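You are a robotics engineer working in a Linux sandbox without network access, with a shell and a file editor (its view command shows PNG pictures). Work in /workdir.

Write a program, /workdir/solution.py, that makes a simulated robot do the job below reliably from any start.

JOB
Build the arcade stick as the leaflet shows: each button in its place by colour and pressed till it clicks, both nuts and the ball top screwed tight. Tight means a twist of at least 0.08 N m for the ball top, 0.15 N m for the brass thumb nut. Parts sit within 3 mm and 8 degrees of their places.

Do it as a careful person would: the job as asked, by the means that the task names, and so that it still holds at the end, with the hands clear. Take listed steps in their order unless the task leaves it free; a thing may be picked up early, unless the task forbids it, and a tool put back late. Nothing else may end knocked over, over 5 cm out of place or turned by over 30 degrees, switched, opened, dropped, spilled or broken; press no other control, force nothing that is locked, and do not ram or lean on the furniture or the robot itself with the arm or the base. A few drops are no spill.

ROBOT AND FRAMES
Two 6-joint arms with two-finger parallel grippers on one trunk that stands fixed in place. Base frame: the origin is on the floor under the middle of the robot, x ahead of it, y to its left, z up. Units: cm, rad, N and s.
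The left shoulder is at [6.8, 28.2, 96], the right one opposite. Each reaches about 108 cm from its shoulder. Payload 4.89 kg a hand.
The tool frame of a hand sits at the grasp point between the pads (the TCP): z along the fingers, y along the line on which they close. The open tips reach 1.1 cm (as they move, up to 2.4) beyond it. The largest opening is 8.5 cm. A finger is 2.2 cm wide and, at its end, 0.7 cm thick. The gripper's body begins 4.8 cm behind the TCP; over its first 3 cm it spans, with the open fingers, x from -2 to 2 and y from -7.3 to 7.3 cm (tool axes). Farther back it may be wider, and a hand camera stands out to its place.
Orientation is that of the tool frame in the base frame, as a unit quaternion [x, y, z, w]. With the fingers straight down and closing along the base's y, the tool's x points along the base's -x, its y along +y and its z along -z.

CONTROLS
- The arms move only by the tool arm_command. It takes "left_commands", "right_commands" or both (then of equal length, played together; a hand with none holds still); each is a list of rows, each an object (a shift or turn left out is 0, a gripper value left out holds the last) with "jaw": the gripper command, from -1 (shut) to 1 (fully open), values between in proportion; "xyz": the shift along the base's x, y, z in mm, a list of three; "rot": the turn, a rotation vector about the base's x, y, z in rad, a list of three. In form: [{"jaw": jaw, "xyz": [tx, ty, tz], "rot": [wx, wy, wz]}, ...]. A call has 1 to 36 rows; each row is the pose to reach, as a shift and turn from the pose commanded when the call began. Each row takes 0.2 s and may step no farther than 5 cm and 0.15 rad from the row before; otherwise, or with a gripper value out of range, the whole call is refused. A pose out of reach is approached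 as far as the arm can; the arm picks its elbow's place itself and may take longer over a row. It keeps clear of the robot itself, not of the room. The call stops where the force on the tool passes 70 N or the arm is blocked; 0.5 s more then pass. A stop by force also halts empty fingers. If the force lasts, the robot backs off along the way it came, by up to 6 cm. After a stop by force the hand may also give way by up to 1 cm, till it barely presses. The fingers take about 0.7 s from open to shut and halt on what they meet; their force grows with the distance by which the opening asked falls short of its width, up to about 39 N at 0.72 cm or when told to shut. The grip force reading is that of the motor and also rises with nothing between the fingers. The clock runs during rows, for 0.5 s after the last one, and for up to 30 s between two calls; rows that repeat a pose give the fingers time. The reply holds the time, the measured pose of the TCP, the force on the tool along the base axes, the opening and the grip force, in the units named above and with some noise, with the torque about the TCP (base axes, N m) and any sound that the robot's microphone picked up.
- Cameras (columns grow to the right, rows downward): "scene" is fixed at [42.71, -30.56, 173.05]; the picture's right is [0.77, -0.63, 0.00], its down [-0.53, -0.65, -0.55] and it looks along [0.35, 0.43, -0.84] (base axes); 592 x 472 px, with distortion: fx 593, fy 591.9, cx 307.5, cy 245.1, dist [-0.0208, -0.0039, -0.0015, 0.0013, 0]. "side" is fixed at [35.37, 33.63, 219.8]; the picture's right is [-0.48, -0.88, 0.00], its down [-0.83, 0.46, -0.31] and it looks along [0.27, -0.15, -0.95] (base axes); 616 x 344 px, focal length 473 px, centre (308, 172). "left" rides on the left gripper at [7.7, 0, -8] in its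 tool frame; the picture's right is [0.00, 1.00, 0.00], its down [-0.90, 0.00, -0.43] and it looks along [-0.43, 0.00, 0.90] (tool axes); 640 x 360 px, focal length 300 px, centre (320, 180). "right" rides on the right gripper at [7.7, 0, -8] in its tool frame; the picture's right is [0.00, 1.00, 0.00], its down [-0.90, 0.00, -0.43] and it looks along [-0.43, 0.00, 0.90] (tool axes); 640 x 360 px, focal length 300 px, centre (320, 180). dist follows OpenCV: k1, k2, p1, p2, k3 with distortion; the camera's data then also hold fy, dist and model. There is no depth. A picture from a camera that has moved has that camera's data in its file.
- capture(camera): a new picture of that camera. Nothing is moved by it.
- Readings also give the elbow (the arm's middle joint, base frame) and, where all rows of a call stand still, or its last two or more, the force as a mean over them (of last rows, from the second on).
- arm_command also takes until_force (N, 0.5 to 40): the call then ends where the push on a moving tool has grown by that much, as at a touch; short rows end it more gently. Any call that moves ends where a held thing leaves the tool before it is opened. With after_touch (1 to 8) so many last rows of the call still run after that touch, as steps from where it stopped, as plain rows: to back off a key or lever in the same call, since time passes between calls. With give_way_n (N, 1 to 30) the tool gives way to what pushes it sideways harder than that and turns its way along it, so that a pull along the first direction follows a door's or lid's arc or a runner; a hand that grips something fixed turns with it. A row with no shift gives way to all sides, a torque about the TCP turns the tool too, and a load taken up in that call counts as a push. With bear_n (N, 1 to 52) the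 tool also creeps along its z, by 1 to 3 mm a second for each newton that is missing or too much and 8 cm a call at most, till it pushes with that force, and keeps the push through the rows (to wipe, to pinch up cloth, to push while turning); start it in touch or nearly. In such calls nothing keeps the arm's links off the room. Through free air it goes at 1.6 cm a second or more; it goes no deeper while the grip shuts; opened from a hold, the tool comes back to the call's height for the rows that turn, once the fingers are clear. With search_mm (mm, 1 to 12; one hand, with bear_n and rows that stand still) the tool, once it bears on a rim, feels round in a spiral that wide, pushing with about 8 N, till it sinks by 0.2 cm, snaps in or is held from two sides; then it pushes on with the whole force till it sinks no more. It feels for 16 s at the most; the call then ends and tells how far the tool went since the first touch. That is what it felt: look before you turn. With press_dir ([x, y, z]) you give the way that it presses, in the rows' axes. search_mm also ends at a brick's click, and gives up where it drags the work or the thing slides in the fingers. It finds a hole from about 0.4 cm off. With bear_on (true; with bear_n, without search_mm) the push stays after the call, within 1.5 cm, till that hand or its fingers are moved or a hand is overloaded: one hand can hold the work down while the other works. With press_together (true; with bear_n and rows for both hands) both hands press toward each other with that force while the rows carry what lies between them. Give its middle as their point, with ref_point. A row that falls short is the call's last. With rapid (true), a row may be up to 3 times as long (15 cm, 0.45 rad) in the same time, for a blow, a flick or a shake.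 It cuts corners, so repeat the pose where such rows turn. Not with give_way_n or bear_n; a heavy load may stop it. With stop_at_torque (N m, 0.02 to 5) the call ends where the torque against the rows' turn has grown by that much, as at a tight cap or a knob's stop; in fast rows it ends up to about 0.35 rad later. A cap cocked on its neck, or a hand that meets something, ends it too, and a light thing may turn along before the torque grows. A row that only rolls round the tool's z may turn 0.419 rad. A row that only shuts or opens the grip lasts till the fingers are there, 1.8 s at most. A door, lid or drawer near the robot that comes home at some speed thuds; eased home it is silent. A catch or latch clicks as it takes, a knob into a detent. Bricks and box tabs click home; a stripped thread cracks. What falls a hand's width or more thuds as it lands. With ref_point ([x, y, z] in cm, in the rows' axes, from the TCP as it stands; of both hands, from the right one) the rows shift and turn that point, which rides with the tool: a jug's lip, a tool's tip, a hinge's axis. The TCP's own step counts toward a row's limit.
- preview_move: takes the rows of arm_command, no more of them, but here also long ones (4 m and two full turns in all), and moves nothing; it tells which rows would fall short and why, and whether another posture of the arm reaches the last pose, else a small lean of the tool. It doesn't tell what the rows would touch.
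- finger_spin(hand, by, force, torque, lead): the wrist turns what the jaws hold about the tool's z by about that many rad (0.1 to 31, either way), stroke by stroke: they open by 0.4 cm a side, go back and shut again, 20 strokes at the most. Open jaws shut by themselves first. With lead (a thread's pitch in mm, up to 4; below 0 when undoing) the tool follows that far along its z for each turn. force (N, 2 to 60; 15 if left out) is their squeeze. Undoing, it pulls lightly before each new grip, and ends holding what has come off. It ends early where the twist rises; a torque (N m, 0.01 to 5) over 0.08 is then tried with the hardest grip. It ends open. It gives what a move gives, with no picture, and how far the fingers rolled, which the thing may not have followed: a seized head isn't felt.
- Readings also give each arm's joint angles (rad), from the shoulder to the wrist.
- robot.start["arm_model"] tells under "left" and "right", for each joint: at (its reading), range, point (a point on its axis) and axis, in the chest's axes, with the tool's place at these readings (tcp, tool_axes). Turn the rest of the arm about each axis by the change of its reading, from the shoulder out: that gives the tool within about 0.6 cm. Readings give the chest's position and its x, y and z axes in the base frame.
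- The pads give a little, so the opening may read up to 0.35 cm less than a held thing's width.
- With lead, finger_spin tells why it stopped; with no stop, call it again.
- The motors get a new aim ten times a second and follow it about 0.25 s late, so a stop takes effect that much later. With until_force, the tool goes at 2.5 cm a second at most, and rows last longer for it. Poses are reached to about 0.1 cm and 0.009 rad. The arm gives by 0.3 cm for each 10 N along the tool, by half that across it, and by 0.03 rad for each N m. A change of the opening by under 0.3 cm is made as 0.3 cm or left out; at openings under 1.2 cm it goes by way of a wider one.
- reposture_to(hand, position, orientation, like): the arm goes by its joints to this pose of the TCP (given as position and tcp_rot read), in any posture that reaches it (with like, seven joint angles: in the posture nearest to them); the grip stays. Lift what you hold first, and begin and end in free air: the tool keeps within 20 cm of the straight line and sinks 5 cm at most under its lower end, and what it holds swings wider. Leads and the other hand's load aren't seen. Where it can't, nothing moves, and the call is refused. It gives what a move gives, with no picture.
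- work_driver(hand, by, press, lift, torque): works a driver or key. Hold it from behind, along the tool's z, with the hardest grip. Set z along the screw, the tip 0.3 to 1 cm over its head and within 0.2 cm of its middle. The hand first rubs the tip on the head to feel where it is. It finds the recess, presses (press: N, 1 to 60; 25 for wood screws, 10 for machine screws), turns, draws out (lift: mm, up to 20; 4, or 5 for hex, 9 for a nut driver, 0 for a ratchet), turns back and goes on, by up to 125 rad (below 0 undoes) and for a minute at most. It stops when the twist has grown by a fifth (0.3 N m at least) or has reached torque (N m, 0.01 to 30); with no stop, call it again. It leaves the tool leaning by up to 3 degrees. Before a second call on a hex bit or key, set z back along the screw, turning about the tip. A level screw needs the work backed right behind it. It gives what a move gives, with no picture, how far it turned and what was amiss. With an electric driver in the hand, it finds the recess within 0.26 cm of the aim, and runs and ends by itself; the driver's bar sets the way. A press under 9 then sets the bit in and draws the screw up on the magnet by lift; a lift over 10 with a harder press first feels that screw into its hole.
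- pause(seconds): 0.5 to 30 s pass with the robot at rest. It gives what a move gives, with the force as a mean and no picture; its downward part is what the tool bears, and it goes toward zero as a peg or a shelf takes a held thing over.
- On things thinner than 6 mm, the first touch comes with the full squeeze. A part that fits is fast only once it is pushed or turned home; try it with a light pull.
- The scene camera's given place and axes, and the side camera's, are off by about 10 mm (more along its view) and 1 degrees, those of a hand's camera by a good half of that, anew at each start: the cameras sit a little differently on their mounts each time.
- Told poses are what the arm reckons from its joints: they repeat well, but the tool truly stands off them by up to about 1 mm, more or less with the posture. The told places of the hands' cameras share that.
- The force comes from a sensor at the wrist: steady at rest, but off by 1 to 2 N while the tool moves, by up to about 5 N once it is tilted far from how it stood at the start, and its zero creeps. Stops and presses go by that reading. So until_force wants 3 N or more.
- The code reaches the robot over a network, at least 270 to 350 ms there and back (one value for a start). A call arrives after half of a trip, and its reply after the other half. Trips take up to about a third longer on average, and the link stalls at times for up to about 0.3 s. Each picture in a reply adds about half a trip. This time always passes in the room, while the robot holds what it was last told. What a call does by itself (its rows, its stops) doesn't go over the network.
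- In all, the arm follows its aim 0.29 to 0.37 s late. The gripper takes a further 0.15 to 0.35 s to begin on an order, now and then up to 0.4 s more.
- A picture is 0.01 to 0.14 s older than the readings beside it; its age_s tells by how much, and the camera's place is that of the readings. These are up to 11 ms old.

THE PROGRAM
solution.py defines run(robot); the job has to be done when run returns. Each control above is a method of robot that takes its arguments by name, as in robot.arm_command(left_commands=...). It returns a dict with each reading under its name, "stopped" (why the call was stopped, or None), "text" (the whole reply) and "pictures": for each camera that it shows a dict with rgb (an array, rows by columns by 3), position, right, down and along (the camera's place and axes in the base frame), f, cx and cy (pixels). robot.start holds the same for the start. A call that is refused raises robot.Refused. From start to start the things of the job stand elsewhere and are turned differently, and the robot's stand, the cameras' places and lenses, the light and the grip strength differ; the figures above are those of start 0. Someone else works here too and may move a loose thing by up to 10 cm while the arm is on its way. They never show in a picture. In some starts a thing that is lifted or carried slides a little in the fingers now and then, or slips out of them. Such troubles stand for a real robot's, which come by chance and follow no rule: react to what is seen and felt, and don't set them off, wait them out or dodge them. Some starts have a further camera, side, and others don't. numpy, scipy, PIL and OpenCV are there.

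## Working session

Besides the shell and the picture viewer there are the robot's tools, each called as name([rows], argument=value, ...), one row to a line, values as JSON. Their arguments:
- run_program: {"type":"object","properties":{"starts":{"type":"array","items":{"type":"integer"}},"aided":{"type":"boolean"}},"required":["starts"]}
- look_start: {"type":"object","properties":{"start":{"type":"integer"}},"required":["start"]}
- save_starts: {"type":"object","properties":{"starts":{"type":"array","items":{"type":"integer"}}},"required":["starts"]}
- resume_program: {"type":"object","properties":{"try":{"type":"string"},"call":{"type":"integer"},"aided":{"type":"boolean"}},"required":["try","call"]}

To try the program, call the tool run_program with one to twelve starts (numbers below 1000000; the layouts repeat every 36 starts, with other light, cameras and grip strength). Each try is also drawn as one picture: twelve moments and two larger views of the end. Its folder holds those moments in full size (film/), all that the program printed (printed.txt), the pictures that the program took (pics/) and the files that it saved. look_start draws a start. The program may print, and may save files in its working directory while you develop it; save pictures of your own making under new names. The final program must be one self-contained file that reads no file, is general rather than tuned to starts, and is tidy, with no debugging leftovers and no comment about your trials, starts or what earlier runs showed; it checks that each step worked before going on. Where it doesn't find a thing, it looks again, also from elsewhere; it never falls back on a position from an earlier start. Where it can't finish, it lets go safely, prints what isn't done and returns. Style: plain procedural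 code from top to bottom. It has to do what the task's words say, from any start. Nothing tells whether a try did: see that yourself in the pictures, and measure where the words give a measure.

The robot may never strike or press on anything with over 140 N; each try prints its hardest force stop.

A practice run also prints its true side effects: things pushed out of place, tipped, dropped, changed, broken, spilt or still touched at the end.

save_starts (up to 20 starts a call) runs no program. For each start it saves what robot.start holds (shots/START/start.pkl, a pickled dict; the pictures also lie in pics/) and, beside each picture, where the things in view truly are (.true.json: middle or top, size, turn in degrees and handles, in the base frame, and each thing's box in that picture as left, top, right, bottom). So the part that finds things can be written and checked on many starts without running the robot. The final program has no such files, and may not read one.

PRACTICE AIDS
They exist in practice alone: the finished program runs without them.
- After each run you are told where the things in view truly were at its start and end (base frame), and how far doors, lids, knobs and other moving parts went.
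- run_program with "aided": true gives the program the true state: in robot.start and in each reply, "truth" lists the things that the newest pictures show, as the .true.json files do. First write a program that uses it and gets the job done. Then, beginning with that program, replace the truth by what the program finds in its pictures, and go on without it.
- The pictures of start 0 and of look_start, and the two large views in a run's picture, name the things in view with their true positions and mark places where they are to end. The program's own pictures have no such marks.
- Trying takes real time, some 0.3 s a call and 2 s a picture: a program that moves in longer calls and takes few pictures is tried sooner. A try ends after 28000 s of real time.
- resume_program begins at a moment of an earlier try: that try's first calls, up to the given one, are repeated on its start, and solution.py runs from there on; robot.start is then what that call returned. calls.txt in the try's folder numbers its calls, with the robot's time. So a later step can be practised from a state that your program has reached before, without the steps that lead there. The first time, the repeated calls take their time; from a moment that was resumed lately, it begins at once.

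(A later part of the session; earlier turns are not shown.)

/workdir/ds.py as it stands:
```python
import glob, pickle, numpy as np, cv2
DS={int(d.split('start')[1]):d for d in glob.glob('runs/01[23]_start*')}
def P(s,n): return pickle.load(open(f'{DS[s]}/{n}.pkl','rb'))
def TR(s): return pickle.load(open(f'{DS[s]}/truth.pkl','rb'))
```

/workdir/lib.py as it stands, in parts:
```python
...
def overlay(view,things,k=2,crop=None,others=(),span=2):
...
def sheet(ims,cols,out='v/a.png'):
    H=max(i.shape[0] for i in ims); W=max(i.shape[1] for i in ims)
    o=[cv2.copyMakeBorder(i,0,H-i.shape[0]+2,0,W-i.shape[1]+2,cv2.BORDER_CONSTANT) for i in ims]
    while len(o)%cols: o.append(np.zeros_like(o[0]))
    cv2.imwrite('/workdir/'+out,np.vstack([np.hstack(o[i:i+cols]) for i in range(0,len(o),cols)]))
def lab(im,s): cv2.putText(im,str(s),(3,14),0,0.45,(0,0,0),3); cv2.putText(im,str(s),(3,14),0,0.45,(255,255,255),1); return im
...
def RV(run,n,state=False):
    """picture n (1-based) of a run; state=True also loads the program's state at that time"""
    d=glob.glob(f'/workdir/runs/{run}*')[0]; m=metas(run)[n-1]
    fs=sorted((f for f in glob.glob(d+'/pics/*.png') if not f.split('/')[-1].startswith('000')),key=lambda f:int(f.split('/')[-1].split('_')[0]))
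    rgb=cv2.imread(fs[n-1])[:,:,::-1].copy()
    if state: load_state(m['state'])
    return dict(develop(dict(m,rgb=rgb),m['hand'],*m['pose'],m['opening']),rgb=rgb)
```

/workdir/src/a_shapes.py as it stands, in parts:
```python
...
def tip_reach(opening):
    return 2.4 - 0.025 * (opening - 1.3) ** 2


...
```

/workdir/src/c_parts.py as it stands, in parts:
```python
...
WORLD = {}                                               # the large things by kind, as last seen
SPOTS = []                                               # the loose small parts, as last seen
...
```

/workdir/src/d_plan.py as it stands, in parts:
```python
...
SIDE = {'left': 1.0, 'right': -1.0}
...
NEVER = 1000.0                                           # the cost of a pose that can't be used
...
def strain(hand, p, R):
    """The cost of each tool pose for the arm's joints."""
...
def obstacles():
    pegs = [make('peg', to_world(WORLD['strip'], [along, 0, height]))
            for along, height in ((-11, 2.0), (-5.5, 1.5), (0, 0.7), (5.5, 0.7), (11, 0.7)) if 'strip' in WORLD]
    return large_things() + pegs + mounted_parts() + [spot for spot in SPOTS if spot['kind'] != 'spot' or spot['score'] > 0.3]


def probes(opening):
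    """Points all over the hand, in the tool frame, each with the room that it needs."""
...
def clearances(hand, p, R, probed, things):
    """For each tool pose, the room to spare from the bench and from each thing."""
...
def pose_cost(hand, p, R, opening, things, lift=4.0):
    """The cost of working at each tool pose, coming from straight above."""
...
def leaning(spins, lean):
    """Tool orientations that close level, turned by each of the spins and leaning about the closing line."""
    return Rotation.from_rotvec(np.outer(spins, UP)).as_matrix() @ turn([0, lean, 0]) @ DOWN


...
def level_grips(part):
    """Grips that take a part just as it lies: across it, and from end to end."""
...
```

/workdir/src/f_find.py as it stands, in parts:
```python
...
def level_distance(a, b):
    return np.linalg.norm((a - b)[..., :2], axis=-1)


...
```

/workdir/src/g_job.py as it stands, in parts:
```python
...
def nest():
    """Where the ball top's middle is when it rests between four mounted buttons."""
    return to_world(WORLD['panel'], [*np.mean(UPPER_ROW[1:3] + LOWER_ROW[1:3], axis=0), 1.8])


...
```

```bash
cd /workdir
grep -E "SLID|ADOPTED" -B1 runs/019*/log.txt | cut -c10-130 | head -50; echo; sed -n '/the lever unit left/,$p' runs/019_start97/log.txt | cut -c1-130 | head -34; grep -E "^(4[0-9]|5[0-2]) " runs/019_start97/moves.txt | cut -c1-330
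```

```text
start101/log.txt-  in hand [-0.02 -0.01 -0.  ] [-0.18 -0.03  0.05] 0.92
start101/log.txt:  ADOPTED

start105/log.txt-  in hand [-0.01 -0.01 -0.  ] [ 0.06  0.1  -0.04] 0.80
start105/log.txt:  ADOPTED

start105/log.txt-  in hand [-0.03  0.    0.02] [-0.  0. -0.] 0.66
start105/log.txt:  SLID? [-0.1  -0.    0.13] [ 0. -0.  0.] 0.71

start73/log.txt-  in hand [ 0.01  0.04 -0.02] [-0.12 -0.04  0.22] 0.87
start73/log.txt:  ADOPTED

start73/log.txt-  in hand [-0.05 -0.02 -0.02] [ 0.13  0.86 -0.1 ] 0.50
start73/log.txt:  SLID? [-0.08 -0.03  0.06] [ 0.48  1.53 -0.37] 0.56

start73/log.txt-  in hand [-0.01 -0.01  0.04] [-0.08 -0.01  0.01] 0.61
start73/log.txt:  SLID? [-0.14  0.01  0.22] [-0.5   1.29  0.09] 0.72

start73/log.txt-  in hand [-0.05  0.01  0.01] [ 0.03  1.02 -0.04] 0.65
start73/log.txt:  SLID? [-0.17  0.01  0.13] [ 0.24  1.89 -0.22] 0.73

start73/log.txt-  in hand [-0.02  0.01  0.03] [ 0. -0.  0.] 0.60
start73/log.txt:  SLID? [-0.14  0.02  0.17] [-0. -0.  0.] 0.73
start73/log.txt:  ADOPTED

start73/log.txt-  in hand [0.07 0.   0.05] [-0.   -0.01  0.  ] 0.42
start73/log.txt:  SLID? [-0.06  0.01  0.29] [ 0.03  1.07 -0.08] 0.81
start73/log.txt:  ADOPTED

start75/log.txt-  in hand [ 0.03 -0.01  0.02] [ 0.21 -0.39  0.16] 0.82
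start75/log.txt:  ADOPTED

start76/log.txt-  in hand [0.06 0.01 0.06] [ 0.11 -2.38 -0.  ] 0.52
start76/log.txt:  SLID? [0.08 0.01 0.35] [ 0.25 -0.86  0.09] 0.81
start76/log.txt:  ADOPTED

start76/log.txt-  in hand [ 0.01 -0.    0.01] [-0.08 -0.23 -0.08] 0.21
start76/log.txt:  SLID? [0.01 0.   0.68] [1.   0.77 0.09] 0.82
start76/log.txt:  ADOPTED

start77/log.txt-  in hand [-0.02 -0.02  0.02] [ 0.03 -0.16 -0.16] 0.83
start77/log.txt:  ADOPTED

start77/log.txt-  in hand [-0.04 -0.01 -0.02] [ 0.02  0.42 -0.  ] 0.58
start77/log.txt:  SLID? [-0.13 -0.01  0.08] [ 0.03  1.52 -0.  ] 0.64

start77/log.txt-  in hand [ 0.01 -0.01 -0.  ] [-0. -0. -0.] 0.64
start77/log.txt:  SLID? [-0.1  -0.01  0.2 ] [ 0. -0.  0.] 0.69

start83/log.txt-  in hand [ 0.04 -0.01  0.04] [-0.02 -0.05 -0.02] 0.84

== finding the case, the panel and the lever unit left 19 try 0 call 0 t 0.00 real 0
  [pic 1 call 2]
  [pic 2 call 4]
  [pic 3 call 6]
  [pic 4 call 9]
  [pic 5 call 11]
  [pic 6 call 13]
  [pic 7 call 15]
  [pic 8 call 17]
leaflet [100.65 -17.    75.5 ] [103.65  19.    75.5 ]
  [pic 9 call 19]
  [pic 10 call 21]
  [pic 11 call 23]
  [pic 12 call 25]
  [pic 13 call 27]
mount left [ 0.85  0.3   0.33 -0.31 -0.63 -0.69] [82.41 36.   78.26] -89.87 0.95 5
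leaflet [100.41 -26.    75.5 ] [103.41  19.    75.5 ]
mat (76.20 4.80) (92.00 39.60) 90.00
large case ([81.47  4.95 80.8 ] -89.91) [0.79 0.6  0.58 0.47]
large lever ([67.98 39.91 78.8 ] 55.92) [0.82 0.37 0.3  0.3 ]
large strip ([63.92  2.99 76.6 ] 90.07) [0.82 0.73 0.7  0.67]
spots teal ((80.20 -42.50 0.87) (92.20 -36.70 0.83))
spots purple ((70.70 -21.20 0.83) (77.20 -29.20 0.78))
spots orange ((74.40 -15.70 0.84) (91.40 -23.70 0.73) (56.70 -49.70 0.31) (76.70 -51.20 0.27))
spots yellow ((81.90 -22.50 0.81) (60.20 -2.00 0.75) (90.90 -14.00 0.69) (58.90 -10.20 0.68))
spots white ((86.20 -14.50 0.89) (94.40 -31.20 0.85) (99.40 -21.20 0.18) (99.70 -11.00 0.15) (99.70 -6.50 0.14) (99.40 -16.00 0.14
spots red ((70.40 3.00 0.86) (70.90 -21.50 0.30) (77.40 -30.00 0.23))
spots black ((82.90 26.00 0.18) (87.40 29.80 0.16) (81.90 19.50 0.49) (78.90 26.00 0.12) (88.70 19.50 0.45) (81.70 50.30 0.43))
spots grey ((63.90 8.50 0.56) (55.20 -31.70 0.19) (59.70 3.00 0.19))
== the lever unit left 18 try 0 call 27 t 59.60 real 115
  [pic 14 call 29]
  [pic 15 call 31]
large case ([81.45  5.02 80.8 ] -89.99) [0.7  0.49 0.48 0.44]
examined case [81.4  5.  80.9] -89.89 0.79
40 97.60 left 6 () {} [67.97 39.89 87.36] miss [-0.02  0.   -0.02] [ 0.    0.   -0.02] F (-0.30 0.00 -1.40) w 5.01 None ()
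41 100.00 left 21 () {} [73.24 28.82 87.47] miss [-7.54 16.01  4.02] [ 0.16  0.16 32.1 ] F (-0.20 0.40 0.10) w 0.00 stopped in row 7 (left hand): the held thing left the tool; the commanded pose is now the measured one (stopped in row 7 (left hand): the held thing left the tool; the commanded pose is now the measured one)
42 101.70 left 3 () {} [73.22 28.82 90.46] miss [-0.02  0.   -0.01] [-0.06 -0.1  -0.  ] F (-0.90 -0.20 0.30) w 0.00 None ()
43 106.90 left 20 {0: 8.5} {} [79.68  2.17 95.4 ] miss [-0.05  0.06 -0.  ] [ 0.03 -0.04 -0.15] F (0.10 0.20 1.80) w 8.52 None ()
45 112.10 left 18 {0: 8.5} {} [75.53  8.38 94.15] miss [-0.01  0.   -0.01] [0.02 0.25 0.17] F (-0.70 -0.20 -0.10) w 8.52 None ()
47 116.80 left 11 {0: 8.5} {} [76.49 27.93 95.07] miss [-0.04 -0.   -0.05] [ 0.04 -0.07 -0.19] F (0.40 -0.20 1.10) w 8.52 None ()
49 120.20 left 9 {0: 8.5} {} [70.39 28.83 95.36] miss [0.   0.02 0.04] [ 0.23 -0.06  0.03] F (-1.30 -0.10 0.90) w 8.52 None ()
51 122.10 left 1 {0: 9.42} {} [70.38 28.83 95.35] miss [-0.01  0.   -0.01] [0. 0. 0.] F (-1.50 -0.10 0.80) w 8.52 None ()
52 123.80 left 3 () {} [70.4  28.85 98.8 ] miss [ 0.01  0.02 -0.06] [0. 0. 0.] F (-1.00 0.60 1.30) w 8.52 None ()
```

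```bash
cd /workdir && for s in 73 105; do grep -B7 -A12 "TROUBLE the .* has left" runs/019_start$s/log.txt | grep -v -E "identify|False|spots" | cut -c1-250; done
```

```text
inspected yellow [66.7   7.75 77.1 ] (nut [66.68  7.81 76.7 ] 0 1.37 0.00)
take left nut lean [0.1 0.  0. ] cost 0.24 roll 83.89
  [pic 45 call 109]
  hover [-0.02  0.03 -0.  ] 0.79 0.80
  width 2.33 landing [-0.    0.05 -0.02]
  ! 113 (stopped in row 5 (left hand): the held thing left the tool; the commanded pose is now the measured one)
TROUBLE the nut has left the hand
== the yellow nut at (-13.1, -7.0) left 15 try 1 call 114 t 276.90 real 472
  [pic 46 call 116]
  [pic 47 call 118]
large panel ([76.45 25.03 81.24] -90.15) [0.9  0.39 0.35 0.14]
examined panel [76.45 25.03 81.25] -90.15 0.90
  [pic 48 call 120]
  [pic 49 call 122]
  seen [0.03 0.01 0.43] 0.06 0.00
  [pic 50 call 124]
  [pic 51 call 126]
inspected black [63.08 -2.54 78.67] (sleeve [63.06 -2.57 78.7 ] 0 1.16 0.00)
take left sleeve lean [0.11 0.   0.  ] cost 0.01 roll 0.59
  [pic 122 call 512]
  hover [0.02 0.02 0.  ] 0.84 0.67
  width 1.22 landing [ 0.01 -0.02 -0.01]
  ! 516 (stopped in row 12 (left hand): the held thing left the tool; the commanded pose is now the measured one)
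TROUBLE the sleeve has left the hand
== the black sleeve at (-7.8, -0.6) left 3 try 1 call 517 t 1424.40 real 2663
  [pic 123 call 519]
  [pic 124 call 521]
large panel ([81.32 10.01 81.16] -90.06) [0.86 0.4  0.16 0.13]
examined panel [81.32 10.01 81.14] -90.05 0.87
  [pic 125 call 523]
  [pic 126 call 525]
  seen [ 0.01  0.01 -0.01] 0.10 0.45
  [pic 127 call 527]
  [pic 128 call 529]
inspected black [77.71 14.3  82.66] None
  [pic 129 call 533]
```

```bash
cd /workdir && grep -n -A8 "TROUBLE the lever has" runs/019_start97/log.txt | cut -c1-100; cat > t8.py <<'E'
from lib import *
ims=[]
for n in (21,22,25,26):
    v=RV('019_start97',n); ims.append(lab(v['rgb'][::-1,::-1,::-1].copy(),n))
sheet(ims,2)
E
python3 t8.py; grep -E "^(11[0-4]) " runs/019_start73/moves.txt | cut -c1-150;  grep -E "^(51[3-7]) " runs/019_start105/moves.txt | cut -c1-150; sed -n '/TROUBLE the nut has/,/short/p' runs/019_start73/log.txt | grep -E "inspected|rearr|take"| cut -c1-120;  sed -n '/TROUBLE the sleeve has/,/short/p' runs/019_start105/log.txt | grep -E "inspected|rearr|take"| cut -c1-120
```

```text
45:TROUBLE the lever has left the hand
46-== the lever unit left 18 try 1 call 42 t 101.70 real 185
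47-  [pic 19 call 44]
48-  [pic 20 call 46]
49-large case ([81.41  4.97 80.9 ] -89.85) [0.84 0.6  0.56 0.54]
50-examined case [81.41  4.97 80.92] -89.85 0.84
51-  [pic 21 call 48]
52-  [pic 22 call 50]
53-large lever ([86.03 21.42 86.63] 87.53) [0.23 0.22 0.17 0.15]
110 269.70 left 8 () {'until_force': 5.0} [66.66  7.89 78.93] miss [-0.    0.05  0.01] [ 0.11 -0.04 -0.09] F (-0.60 -0.70 0.80) w 3.25 None ()
111 271.70 left 1 {0: 0} {} [66.66  7.89 78.9 ] miss [-0.    0.05 -0.02] [ 0.11 -0.04 -0.09] F (-0.30 -0.20 0.60) w 2.33 None ()
112 273.40 left 3 () {} [66.63  7.89 81.95] miss [-0.03  0.05  0.03] [ 0.11 -0.04 -0.09] F (-1.00 -0.90 -0.60) w 2.33 None ()
113 275.20 left 13 () {} [66.78  9.01 86.01] miss [ -2.65 -29.12  -1.34] [-0.1  -0.13 48.76] F (-0.60 -1.00 0.60) w 0.00 stopped in row 5 (left hand):
114 276.90 left 3 () {} [66.74  9.04 89.07] miss [-0.04  0.03  0.06] [0.19 0.12 0.  ] F (-0.40 -0.70 0.20) w 0.00 None ()
513 1415.50 left 8 () {'until_force': 5.0} [63.1  -2.56 81.8 ] miss [ 0.01 -0.01 -0.  ] [ 0.09 -0.01 -0.09] F (-0.20 -0.80 0.60) w 2.09 None ()
514 1417.40 left 1 {0: 0} {} [63.1  -2.57 81.79] miss [ 0.01 -0.02 -0.01] [ 0.09 -0.01 -0.09] F (-0.20 -1.00 0.80) w 1.22 None ()
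515 1419.10 left 3 () {} [63.07 -2.55 84.84] miss [-0.02  0.    0.04] [ 0.09 -0.01 -0.09] F (-0.40 -0.30 -0.30) w 1.22 None ()
516 1422.70 left 14 () {} [77.73 14.3  90.84] miss [-3.02 -3.57 -0.96] [-0.1   0.13 -1.8 ] F (-0.70 -0.70 0.30) w 0.00 stopped in row 12 (left hand): 
517 1424.40 left 3 () {} [77.72 14.28 93.84] miss [-0.01 -0.02  0.  ] [ 0.1  -0.13  0.11] F (-0.90 -0.10 -0.40) w 0.00 None ()
inspected yellow [66.76  8.96 77.1 ] (nut [66.67  7.82 76.68] 0 1.35 0.03)
take left nut lean [0.06 0.   0.  ] cost 0.25 roll 89.14
inspected black [77.71 14.3  82.66] None
inspected black [87.7 -6.5 77.6] None
inspected black [75.33 -5.08 77.6 ] None
inspected black [67.83  6.42 77.6 ] (sleeve [68.26  8.37 76.19] 90 1.01 0.02)
rearrange sleeve 90 [66.2  28.   76.21]
take left sleeve lean [ 18.   -18.    90.26] cost 20.91 roll 4.08
inspected black [66.18 28.03 76.18] (sleeve [66.17 28.02 76.18] 90 1.14 0.04)
rearrange sleeve 90 [66.2 34.  77.7]
take left sleeve lean [41.58 48.    0.  ] cost 4.83 roll 0.71
inspected black [66.18 34.02 77.8 ] (sleeve [66.15 34.   77.7 ] 0 1.10 0.00)
take left sleeve lean [0.12 0.   0.  ] cost 0.03 roll 6.44
```

View /workdir/v/a.png

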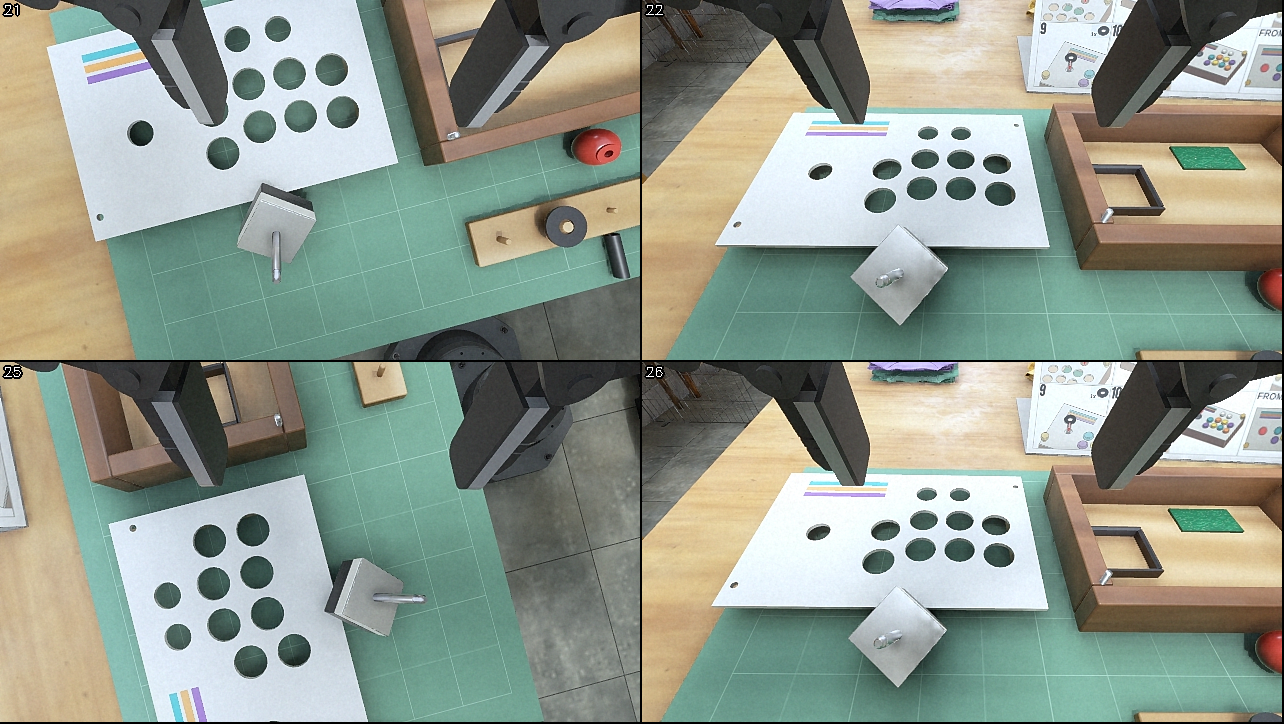

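```bash
cd /workdir && sed -n '/the lever unit left 18/,$p' runs/019_start75/log.txt | grep -v -E "^spots|^False|stroke|identify (black|orange|teal|purple|grey|white)" | cut -c1-150 | head -84 | grep -v -E "^large|pic (1|2|3)[0-9] "; sed -n '/red ball/,$p' runs/019_start76/log.txt | cut -c1-150 | head -12
```

```text
== the lever unit left 18 try 0 call 27 t 57.90 real 120
examined case [86.35  5.06 80.76] -89.99 0.66
examined lever [71.57 37.64 78.69] 13.47 0.78
take left lever lean [0. 0. 0.] cost 0.15 roll 5.51
  hover [ 0.09  0.02 -0.  ] 0.82 False
  width 5.00 landing [0.03 0.02 0.03]
  in hand [0.04 0.   0.02] [ 0.02 -0.56 -0.06] 0.72
  base [ 0.06  0.08 -0.  ] 0.02 0.61
  aim miss [-0.01  0.04  0.01] [ 0.09 -0.08  0.22]
  short 0.91 [-0.   -0.06  0.91]
  searched -0.09 [-0.48 -0.01 -0.09]
placed lever [ 0.01 -0.01 -0.06] 1.02 0.83
== the panel left 17 try 0 call 51 t 132.70 real 312
examined case [86.15  5.12 80.75] -88.07 0.67
examined panel [87.39 36.04 78.12] -89.97 0.80
take left panel lean [0. 0. 0.] cost 0.29 roll -96.18
  hover [ 0.05  0.06 -0.  ] 0.73 False
  width 0.96 landing [ 0.01 -0.03  0.  ]
  in hand [ 0.03 -0.01  0.02] [ 0.21 -0.39  0.16] 0.82
  ADOPTED
  aim miss [ 0.03  0.04 -0.07] [-0.07  0.04 -0.17]
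  short -0.06 [ 0.05  0.05 -0.06]
placed panel [ 0.05 -0.07 -0.07] -0.09 0.84
== finding the small parts left 16 try 0 call 74 t 184.10 real 409
mount right [-0.33  0.36  0.12  0.3   0.06 -0.32] [86.2   5.01 81.16] -88.21 0.86 5
  [pic 40 call 99]
  [pic 41 call 101]
  [pic 42 call 103]
mat (81.20 5.00) (91.60 39.20) 90.00
== the yellow nut at (-13.1, -7.0) left 15 try 0 call 103 t 257.50 real 503
  [pic 43 call 106]
  [pic 44 call 109]
  identify yellow [ 95.2  -12.25  77.1 ] ((button 0 1.13) (button 13 1.00) (button 14 1.00))
inspected yellow [ 95.2 -12.5  77.1] (button [ 94.98 -12.4   77.1 ] 0 1.13 0.00)
  [pic 45 call 113]
  [pic 46 call 115]
  identify yellow [74.45 -7.25 77.1 ] ((nut 0 1.13) (nut 59 0.73) (nut 60 0.73))
inspected yellow [74.45 -7.25 77.1 ] (nut [74.29 -7.22 76.6 ] 0 1.13 0.10)
take left nut lean [0.06 0.   0.  ] cost 0.15 roll 30.29
  [pic 47 call 117]
  hover [-0.02  0.01 -0.  ] 0.75 0.73
  width 2.36 landing [ 0.05  0.01 -0.03]
  [pic 48 call 122]
  in hand [0.02 0.   0.04] [ 0.01  0.28 -0.  ] 0.68
  base [0.01 0.03 0.  ] 0.11 0.87
  aim miss [ 0.02  0.03 -0.03] [ 0.15  0.03 -0.06]
  short 0.04 [-0.    0.01  0.04]
  screw 6 6
  twist 0.04 0.26 0.00
  [pic 49 call 155]
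  [pic 50 call 157]
  seen [ 0.01  0.03 -0.02] 0.75 0.83
== the yellow nut at (13.1, 7.0) left 14 try 0 call 157 t 457.60 real 1056
  [pic 51 call 160]
== the red ball at (-7.8, -0.6) left 1 try 0 call 483 t 1224.80 real 2381
  [pic 124 call 485]
  [pic 125 call 487]
  [pic 126 call 489]
  identify red [60.45  7.   77.3 ] ((ball 0 1.18))
  hole contrast 1.62 [ 0.46  0.07 -0.88]
  identify black [61.45  9.75 77.6 ] ((sleeve 90 0.48) (sleeve 89 0.43) (sleeve 91 0.39))
  identify black [61.7  5.  77.6] ((sleeve 89 0.35) (sleeve 90 0.34) (sleeve 89 0.34))
  identify black [61.95 12.   77.6 ] ((sleeve 90 0.48) (sleeve 91 0.48) (sleeve 91 0.38))
inspected red [60.7  7.  77.3] (ball [60.52  7.15 77.25] 152 1.18 0.10)
False
TROUBLE the ball can not be reached
```

```bash
cd /workdir && sed -n '/13.1, 7.0) left 14 try 0/,/try 2/p' runs/019_start75/log.txt | grep -v -E "^spots|^False|stroke|identify (black|orange|teal|purple|grey|white)" | cut -c1-150; grep -h "hover" runs/019*/log.txt | awk '{print $(NF-1)}' | sort -n | head -40 | tr '\n' ' '; cat > t8.py <<'E'
from lib import *
ims=[]
for n in (51,52,53,54):
    v=RV('019_start75',n,True); 
    vs=v
RV('019_start75',53,True); part=[s for s in SPOTS if s['kind']=='nut'][0]
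for n in (51,52,53):
    v=RV('019_start75',n); ims.append(lab(overlay(v,[part],4,(part['p'],50)),n))
sheet(ims,3)
E
python3 t8.py
```

```text
== the yellow nut at (13.1, 7.0) left 14 try 0 call 157 t 457.60 real 1056
  [pic 51 call 160]
  [pic 52 call 162]
  identify yellow [ 86.95 -22.25  77.1 ] ((button 0 1.14) (button 18 0.86) (button 18 0.85))
inspected yellow [ 86.95 -22.25  77.1 ] (button [ 86.89 -22.29  77.06] 0 1.14 0.05)
  [pic 53 call 166]
  [pic 54 call 168]
  identify yellow [63.7  -2.75 77.1 ] ((nut 90 1.26) (nut 91 0.75) (nut 63 0.73))
inspected yellow [63.7  -2.75 77.1 ] (nut [63.95 -2.84 76.74] 90 1.26 0.05)
rearrange nut 90 [ 65.2 -17.   76.7]
take left nut lean [42.31 48.    0.  ] cost 4.53 roll 31.16
  [pic 55 call 170]
  hover [-0.14 -0.07 -0.  ] 0.32 0.09
TROUBLE the nut is not where it was
== the yellow nut at (13.1, 7.0) left 14 try 1 call 172 t 499.30 real 1104
  [pic 56 call 174]
  [pic 57 call 176]
large panel ([86.16  5.09 81.08] -88.16) [0.75 0.35 0.28 0.26]
examined panel [86.13  5.1  81.14] -88.17 0.79
  [pic 58 call 179]
  [pic 59 call 181]
  seen [0.01 0.03 0.06] 0.06 0.00
  [pic 60 call 184]
  [pic 61 call 186]
  identify yellow [63.7  -2.84 77.1 ] ((nut 90 1.26) (nut 63 0.74) (nut 89 0.73))
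inspected yellow [63.95 -2.84 76.74] (nut [63.94 -2.83 76.76] 90 1.26 0.02)
rearrange nut 90 [ 65.2 -17.   76.7]
take left nut lean [47.76 42.    0.  ] cost 4.46 roll 29.86
  [pic 62 call 188]
  hover [-0.08 -0.07 -0.  ] 0.24 0.06
TROUBLE the nut is not where it was
== the yellow nut at (13.1, 7.0) left 14 try 2 call 190 t 546.40 real 1154
0.01 0.03 0.04 0.04 0.05 0.08 0.22 0.24 0.25 0.27 0.32 0.44 0.48 0.49 0.49 0.49 0.50 0.51 0.51 0.51 0.52 0.54 0.54 0.54 0.54 0.56 0.56 0.57 0.57 0.58 0.58 0.59 0.59 0.59 0.59 0.59 0.59 0.59 0.60 0.60 Traceback (most recent call last):
  File "/workdir/t8.py", line 6, in <module>
    RV('019_start75',53,True); part=[s for s in SPOTS if s['kind']=='nut'][0]
                                    ~~~~~~~~~~~~~~~~~~~~~~~~~~~~~~~~~~~~~~^^^
IndexError: list index out of range
```

View /workdir/v/a.png

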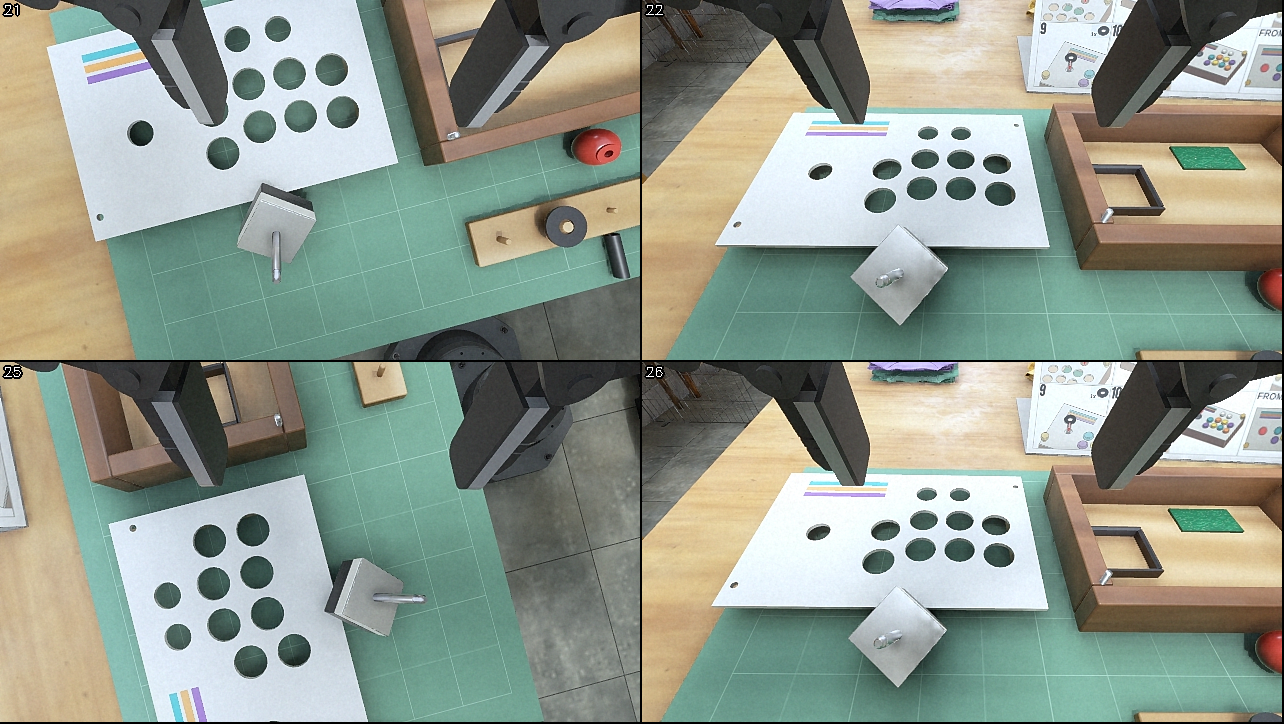

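```bash
cd /workdir && cat > t8.py <<'E'
from lib import *
ims=[]
RV('019_start75',55,True); part=[s for s in SPOTS if s['kind']=='nut'][0]
for n in (53,54,55,62):
    v=RV('019_start75',n); ims.append(lab(overlay(v,[part],3,(part['p'],50)),n))
ims+=[RV('019_start75',55)['rgb'][::-2,::-2,::-1].copy()]
sheet(ims,5)
E
python3 t8.py
```

```text
(no output)
```

View /workdir/v/a.png

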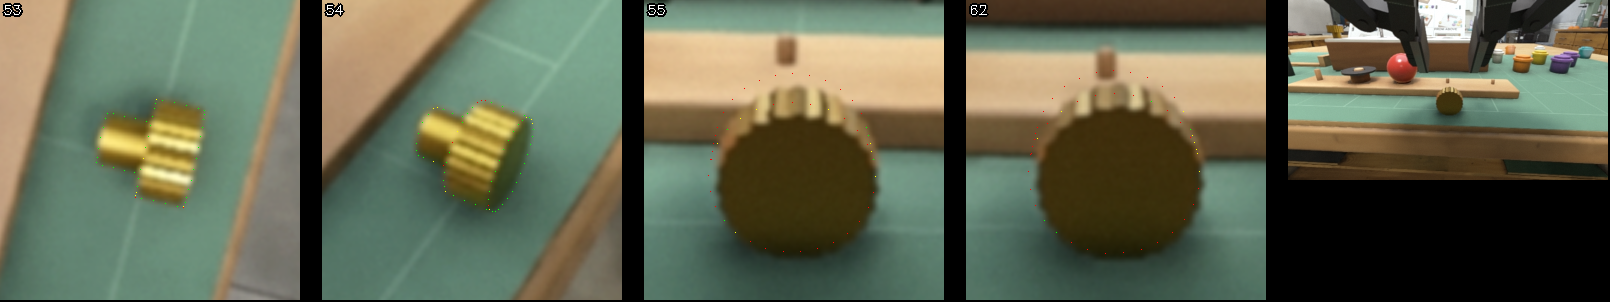

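```bash
cd /workdir && cat > t8.py <<'E'
from lib import *
RV('019_start76',127,True)
part=[s for s in SPOTS if s['kind']=='ball'][0]
print(part['p'],[(s['colour'],s['kind'],s['p'].round(1),round(float(s['score']),2)) for s in SPOTS if level_distance(s['p'],part['p'])<14], WORLD['case']['p'],nest())
hold=level_grips(part)[0]; things=[t for t in obstacles() if t is not part]
for hand in SIDE:
  for lean in np.radians([-42,-18,0,18,42]):
    R=hold['frame']@leaning(hold['spins'],lean); p=hold['point']-R[:,:,2]*(tip_reach(3.5)-.4)
    c=clearances(hand,p,R,probes(4.4),things)
    print(hand,round(np.degrees(lean)),(strain(hand,p,R)<NEVER).sum(),(c.min(0)>-.3).sum(),c[:,c.min(0).argmax()].round(1),(pose_cost(hand,p,R,4.4,things)).min().round(1))
print([t['kind'] for t in things])
E
python3 t8.py; grep -A3 -E "^rearrange ball" runs/019*/log.txt | grep -E "rearrange|take|hover" | cut -c10-110
```

```text
[60.52  7.15 77.25] [('orange', 'spot', array([61.9, -1. , 77.1]), 0.27), ('black', 'spot', array([68.4, -4.3, 77.6]), 0.26), ('black', 'spot', array([65.1, -5.5, 77.6]), 0.28), ('teal', 'spot', array([66.7,  4.5, 82.7]), 0.39), ('orange', 'spot', array([65.9,  1.2, 82.7]), 0.41), ('yellow', 'spot', array([66.7,  8.2, 82.7]), 0.38), ('orange', 'spot', array([70.7,  8. , 82.7]), 0.37), ('red', 'ball', array([60.5,  7.2, 77.3]), 0.85)] [71.34 10.08 80.82] [70.63  5.51 82.97]
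left -42 21 4 [ 0.6 29.5  0.5  1.5  9.   9.   1.6  9.   1.9  2.3  1.8  9.   9.   9.   9.   9.   9.   9.   9.   9.   9.   9.   9.   9.   9.   9.   9.   9.   9.   9.   9.   9.   9. ] 0.2
left -18 21 2 [ 1.  29.3  0.2  2.9  9.  -0.1  9.   9.   9.   3.4  9.   9.   9.   9.   9.   9.   9.   9.   9.   9.   9.   9.   9.   9.   3.   3.   9. ] 2.8
left 0 21 0 [ 1.3 27.3 -0.4  3.  -0.7  9.   9.   9.   9.   9.   9.   9.   2.5  0.9 -0.3  1.5  9. ] 1000.3
left 18 22 2 [ 1.  27.5  0.2  2.9  9.  -0.1  9.   9.   3.4  9.   9.   9.   9.   9.   9.   9.   3.   3.   9. ] 4.7
left 42 21 4 [ 0.6 29.5  0.5  1.5  9.   9.   1.6  9.   1.9  2.3  1.8  9.   9.   9.   9.   9.   9.   9.   9.   9.   9.   9.   9.   9.   9.   9.   9.   9.   9.   9. ] 0.6
right -42 19 4 [ 0.6 29.5  0.5  1.5  9.   9.   1.6  9.   1.9  2.3  1.8  9.   9.   9.   9.   9.   9.   9.   9.   9.   9.   9.   9.   9.   9.   9.   9.   9.   9.   9.   9.   9.   9. ] 0.3
right -18 22 2 [ 1.  29.3  0.2  2.9  9.  -0.1  9.   9.   9.   3.4  9.   9.   9.   9.   9.   9.   9.   9.   9.   9.   9.   9.   9.   9.   3.   3.   9. ] 2.8
right 0 22 0 [ 1.3 27.3 -0.4  3.  -0.7  9.   9.   9.   9.   9.   9.   9.   2.5  0.9 -0.3  1.5  9. ] 1000.3
right 18 22 2 [ 1.  27.5  0.2  2.9  9.  -0.1  9.   9.   3.4  9.   9.   9.   9.   9.   9.   9.   3.   3.   9. ] 3.0
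right 42 17 4 [ 0.6 29.5  0.5  1.5  9.   9.   1.6  9.   1.9  2.3  1.8  9.   9.   9.   9.   9.   9.   9.   9.   9.   9.   9.   9.   9.   9.   9.   9.   9.   9.   9. ] 0.4
['leaflet', 'case', 'strip', 'lever', 'stand', 'panel', 'peg', 'peg', 'peg', 'peg', 'peg', 'nut', 'nut', 'small button', 'small button', 'button', 'button', 'button', 'button', 'button', 'button', 'button', 'button', 'sleeve', 'washer', 'spot', 'spot', 'spot', 'spot', 'spot', 'spot', 'spot']
start73/log.txt:rearrange ball 152 [75.76 20.48 83.05]
start73/log.txt-take left ball lean [ 36.   12.  158.1] cost 24.83 roll 8.74
start73/log.txt-  hover [-0.12 -0.01 -0.  ] 0.68 0.64
start73/log.txt:rearrange ball 156 [75.76 20.48 83.05]
start73/log.txt-take left ball lean [ 18.    30.   108.62] cost 16.21 roll -21.90
start73/log.txt-  hover [-0.07  0.07 -0.  ] 0.62 0.77
start73/log.txt:rearrange ball 109 [75.76 20.48 83.05]
start73/log.txt-take left ball lean [54.   30.   24.84] cost 12.09 roll 12.93
start73/log.txt-  hover [ 0.03  0.   -0.  ] 0.54 0.72
start73/log.txt:rearrange ball 25 [63.2   3.   77.36]
start73/log.txt-take left ball lean [ 6.76 18.    0.  ] cost 0.68 roll 22.32
start73/log.txt-  hover [ 0.06  0.01 -0.  ] 0.68 0.74
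start73/log.txt:rearrange ball 152 [75.76 20.48 83.05]
start73/log.txt-take left ball lean [ 36.   12.  104.7] cost 14.92 roll -60.48
start73/log.txt-  hover [-0.01 -0.02 -0.  ] 0.49 0.80
start73/log.txt:rearrange ball 104 [63.2   3.   77.36]
start73/log.txt-take left ball lean [55.57 48.    0.  ] cost 8.60 roll -0.65
start73/log.txt-  hover [ 0.02  0.02 -0.  ] 0.64 0.74
```

```bash
cd /workdir && sed -n '/rearrange ball 109/,/rearrange ball 152/p' runs/019_start73/log.txt | grep -v -E "identify (black|orange|teal|purple|grey|white|yellow)" | cut -c1-130; grep -B7 'rearrange ball 109' runs/019_start73/log.txt | grep -E "pic|hole"
```

```text
rearrange ball 109 [75.76 20.48 83.05]
take left ball lean [54.   30.   24.84] cost 12.09 roll 12.93
  [pic 143 call 562]
  hover [ 0.03  0.   -0.  ] 0.54 0.72
  width 3.48 landing [ 0.08  0.   -0.05]
  [pic 144 call 567]
  in hand [0.01 0.01 0.02] [ 0. -0.  0.] 0.66
  set down 0.09
  [pic 145 call 573]
  [pic 146 call 575]
  [pic 147 call 577]
  identify red [76.58 20.21 82.95] ((ball 0 1.18))
  hole contrast 0.02 [-0.02  0.79 -0.62]
inspected red [75.83 20.46 83.14] (ball [76.24 20.17 83.07] 25 1.18 0.15)
rearrange ball 25 [63.2   3.   77.36]
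take left ball lean [ 6.76 18.    0.  ] cost 0.68 roll 22.32
  [pic 148 call 579]
  hover [ 0.06  0.01 -0.  ] 0.68 0.74
  width 3.45 landing [-0.03 -0.02 -0.03]
  [pic 149 call 584]
  in hand [-0.02  0.01  0.03] [ 0. -0.  0.] 0.60
  SLID? [-0.14  0.02  0.17] [-0. -0.  0.] 0.73
  ADOPTED
  set down -0.04
  [pic 150 call 590]
  [pic 151 call 592]
  [pic 152 call 594]
  identify red [66.71 -1.55 77.3 ] ((ball 0 1.17))
  hole contrast 1.15 [ 0.04  0.47 -0.88]
inspected red [63.21  2.95 77.32] (ball [66.54 -1.49 77.35] 152 1.17 0.00)
rearrange ball 152 [75.76 20.48 83.05]
  [pic 140 call 556]
  [pic 141 call 558]
  [pic 142 call 560]
  hole contrast 0.22 [-0.9  -0.23 -0.37]
```

```bash
cd /workdir && wc -l src/*.py && cat mk.py ed.py
```

```text
  228 src/a_shapes.py
  181 src/b_vision.py
  248 src/c_parts.py
  212 src/d_plan.py
  152 src/e_move.py
  234 src/f_find.py
  433 src/g_job.py
 1688 total
"""mk.py [final] | [steps=N] [resume=runs/xxx/stepNN.pkl]"""
import sys, glob, base64, pickle
a=dict(x.split('=') if '=' in x else (x,1) for x in sys.argv[1:])
s=''.join(open(f).read() for f in sorted(glob.glob('/workdir/src/*.py')))
if 'final' in a:
    s=''.join(l for l in s.splitlines(True) if not l.rstrip().endswith('#D'))
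else:
    r=open(a['resume'],'rb').read() if 'resume' in a else b''
    if r: print('call',pickle.loads(r)['calls'])
    s+=open('/workdir/dbg.py').read()+f"\nRESUME={base64.b64encode(r)!r}\nSTEPS={a.get('steps',99)}\nSKIP={a.get('skip','@').split(',')}\n"
    if 'extra' in a: s+=open(a['extra']).read()
compile(s,'solution.py','exec'); open('/workdir/solution.py','w').write(s); print(len(s.splitlines()),'lines')
class Ed:
    def __init__(s,f): s.f='/workdir/src/'+[x for x in __import__('os').listdir('/workdir/src') if x.startswith(f)][0]; s.s=open(s.f).read()
    def rep(s,a,b,n=1):
        assert s.s.count(a)==n,(s.s.count(a),a); s.s=s.s.replace(a,b); s.save(); return s
    def sub(s,a,b,new):
        i=s.s.index(a); j=s.s.index(b,i); s.s=s.s[:i]+new+s.s[j:]; s.save(); return s
    def save(s): open(s.f,'w').write(s.s)
```

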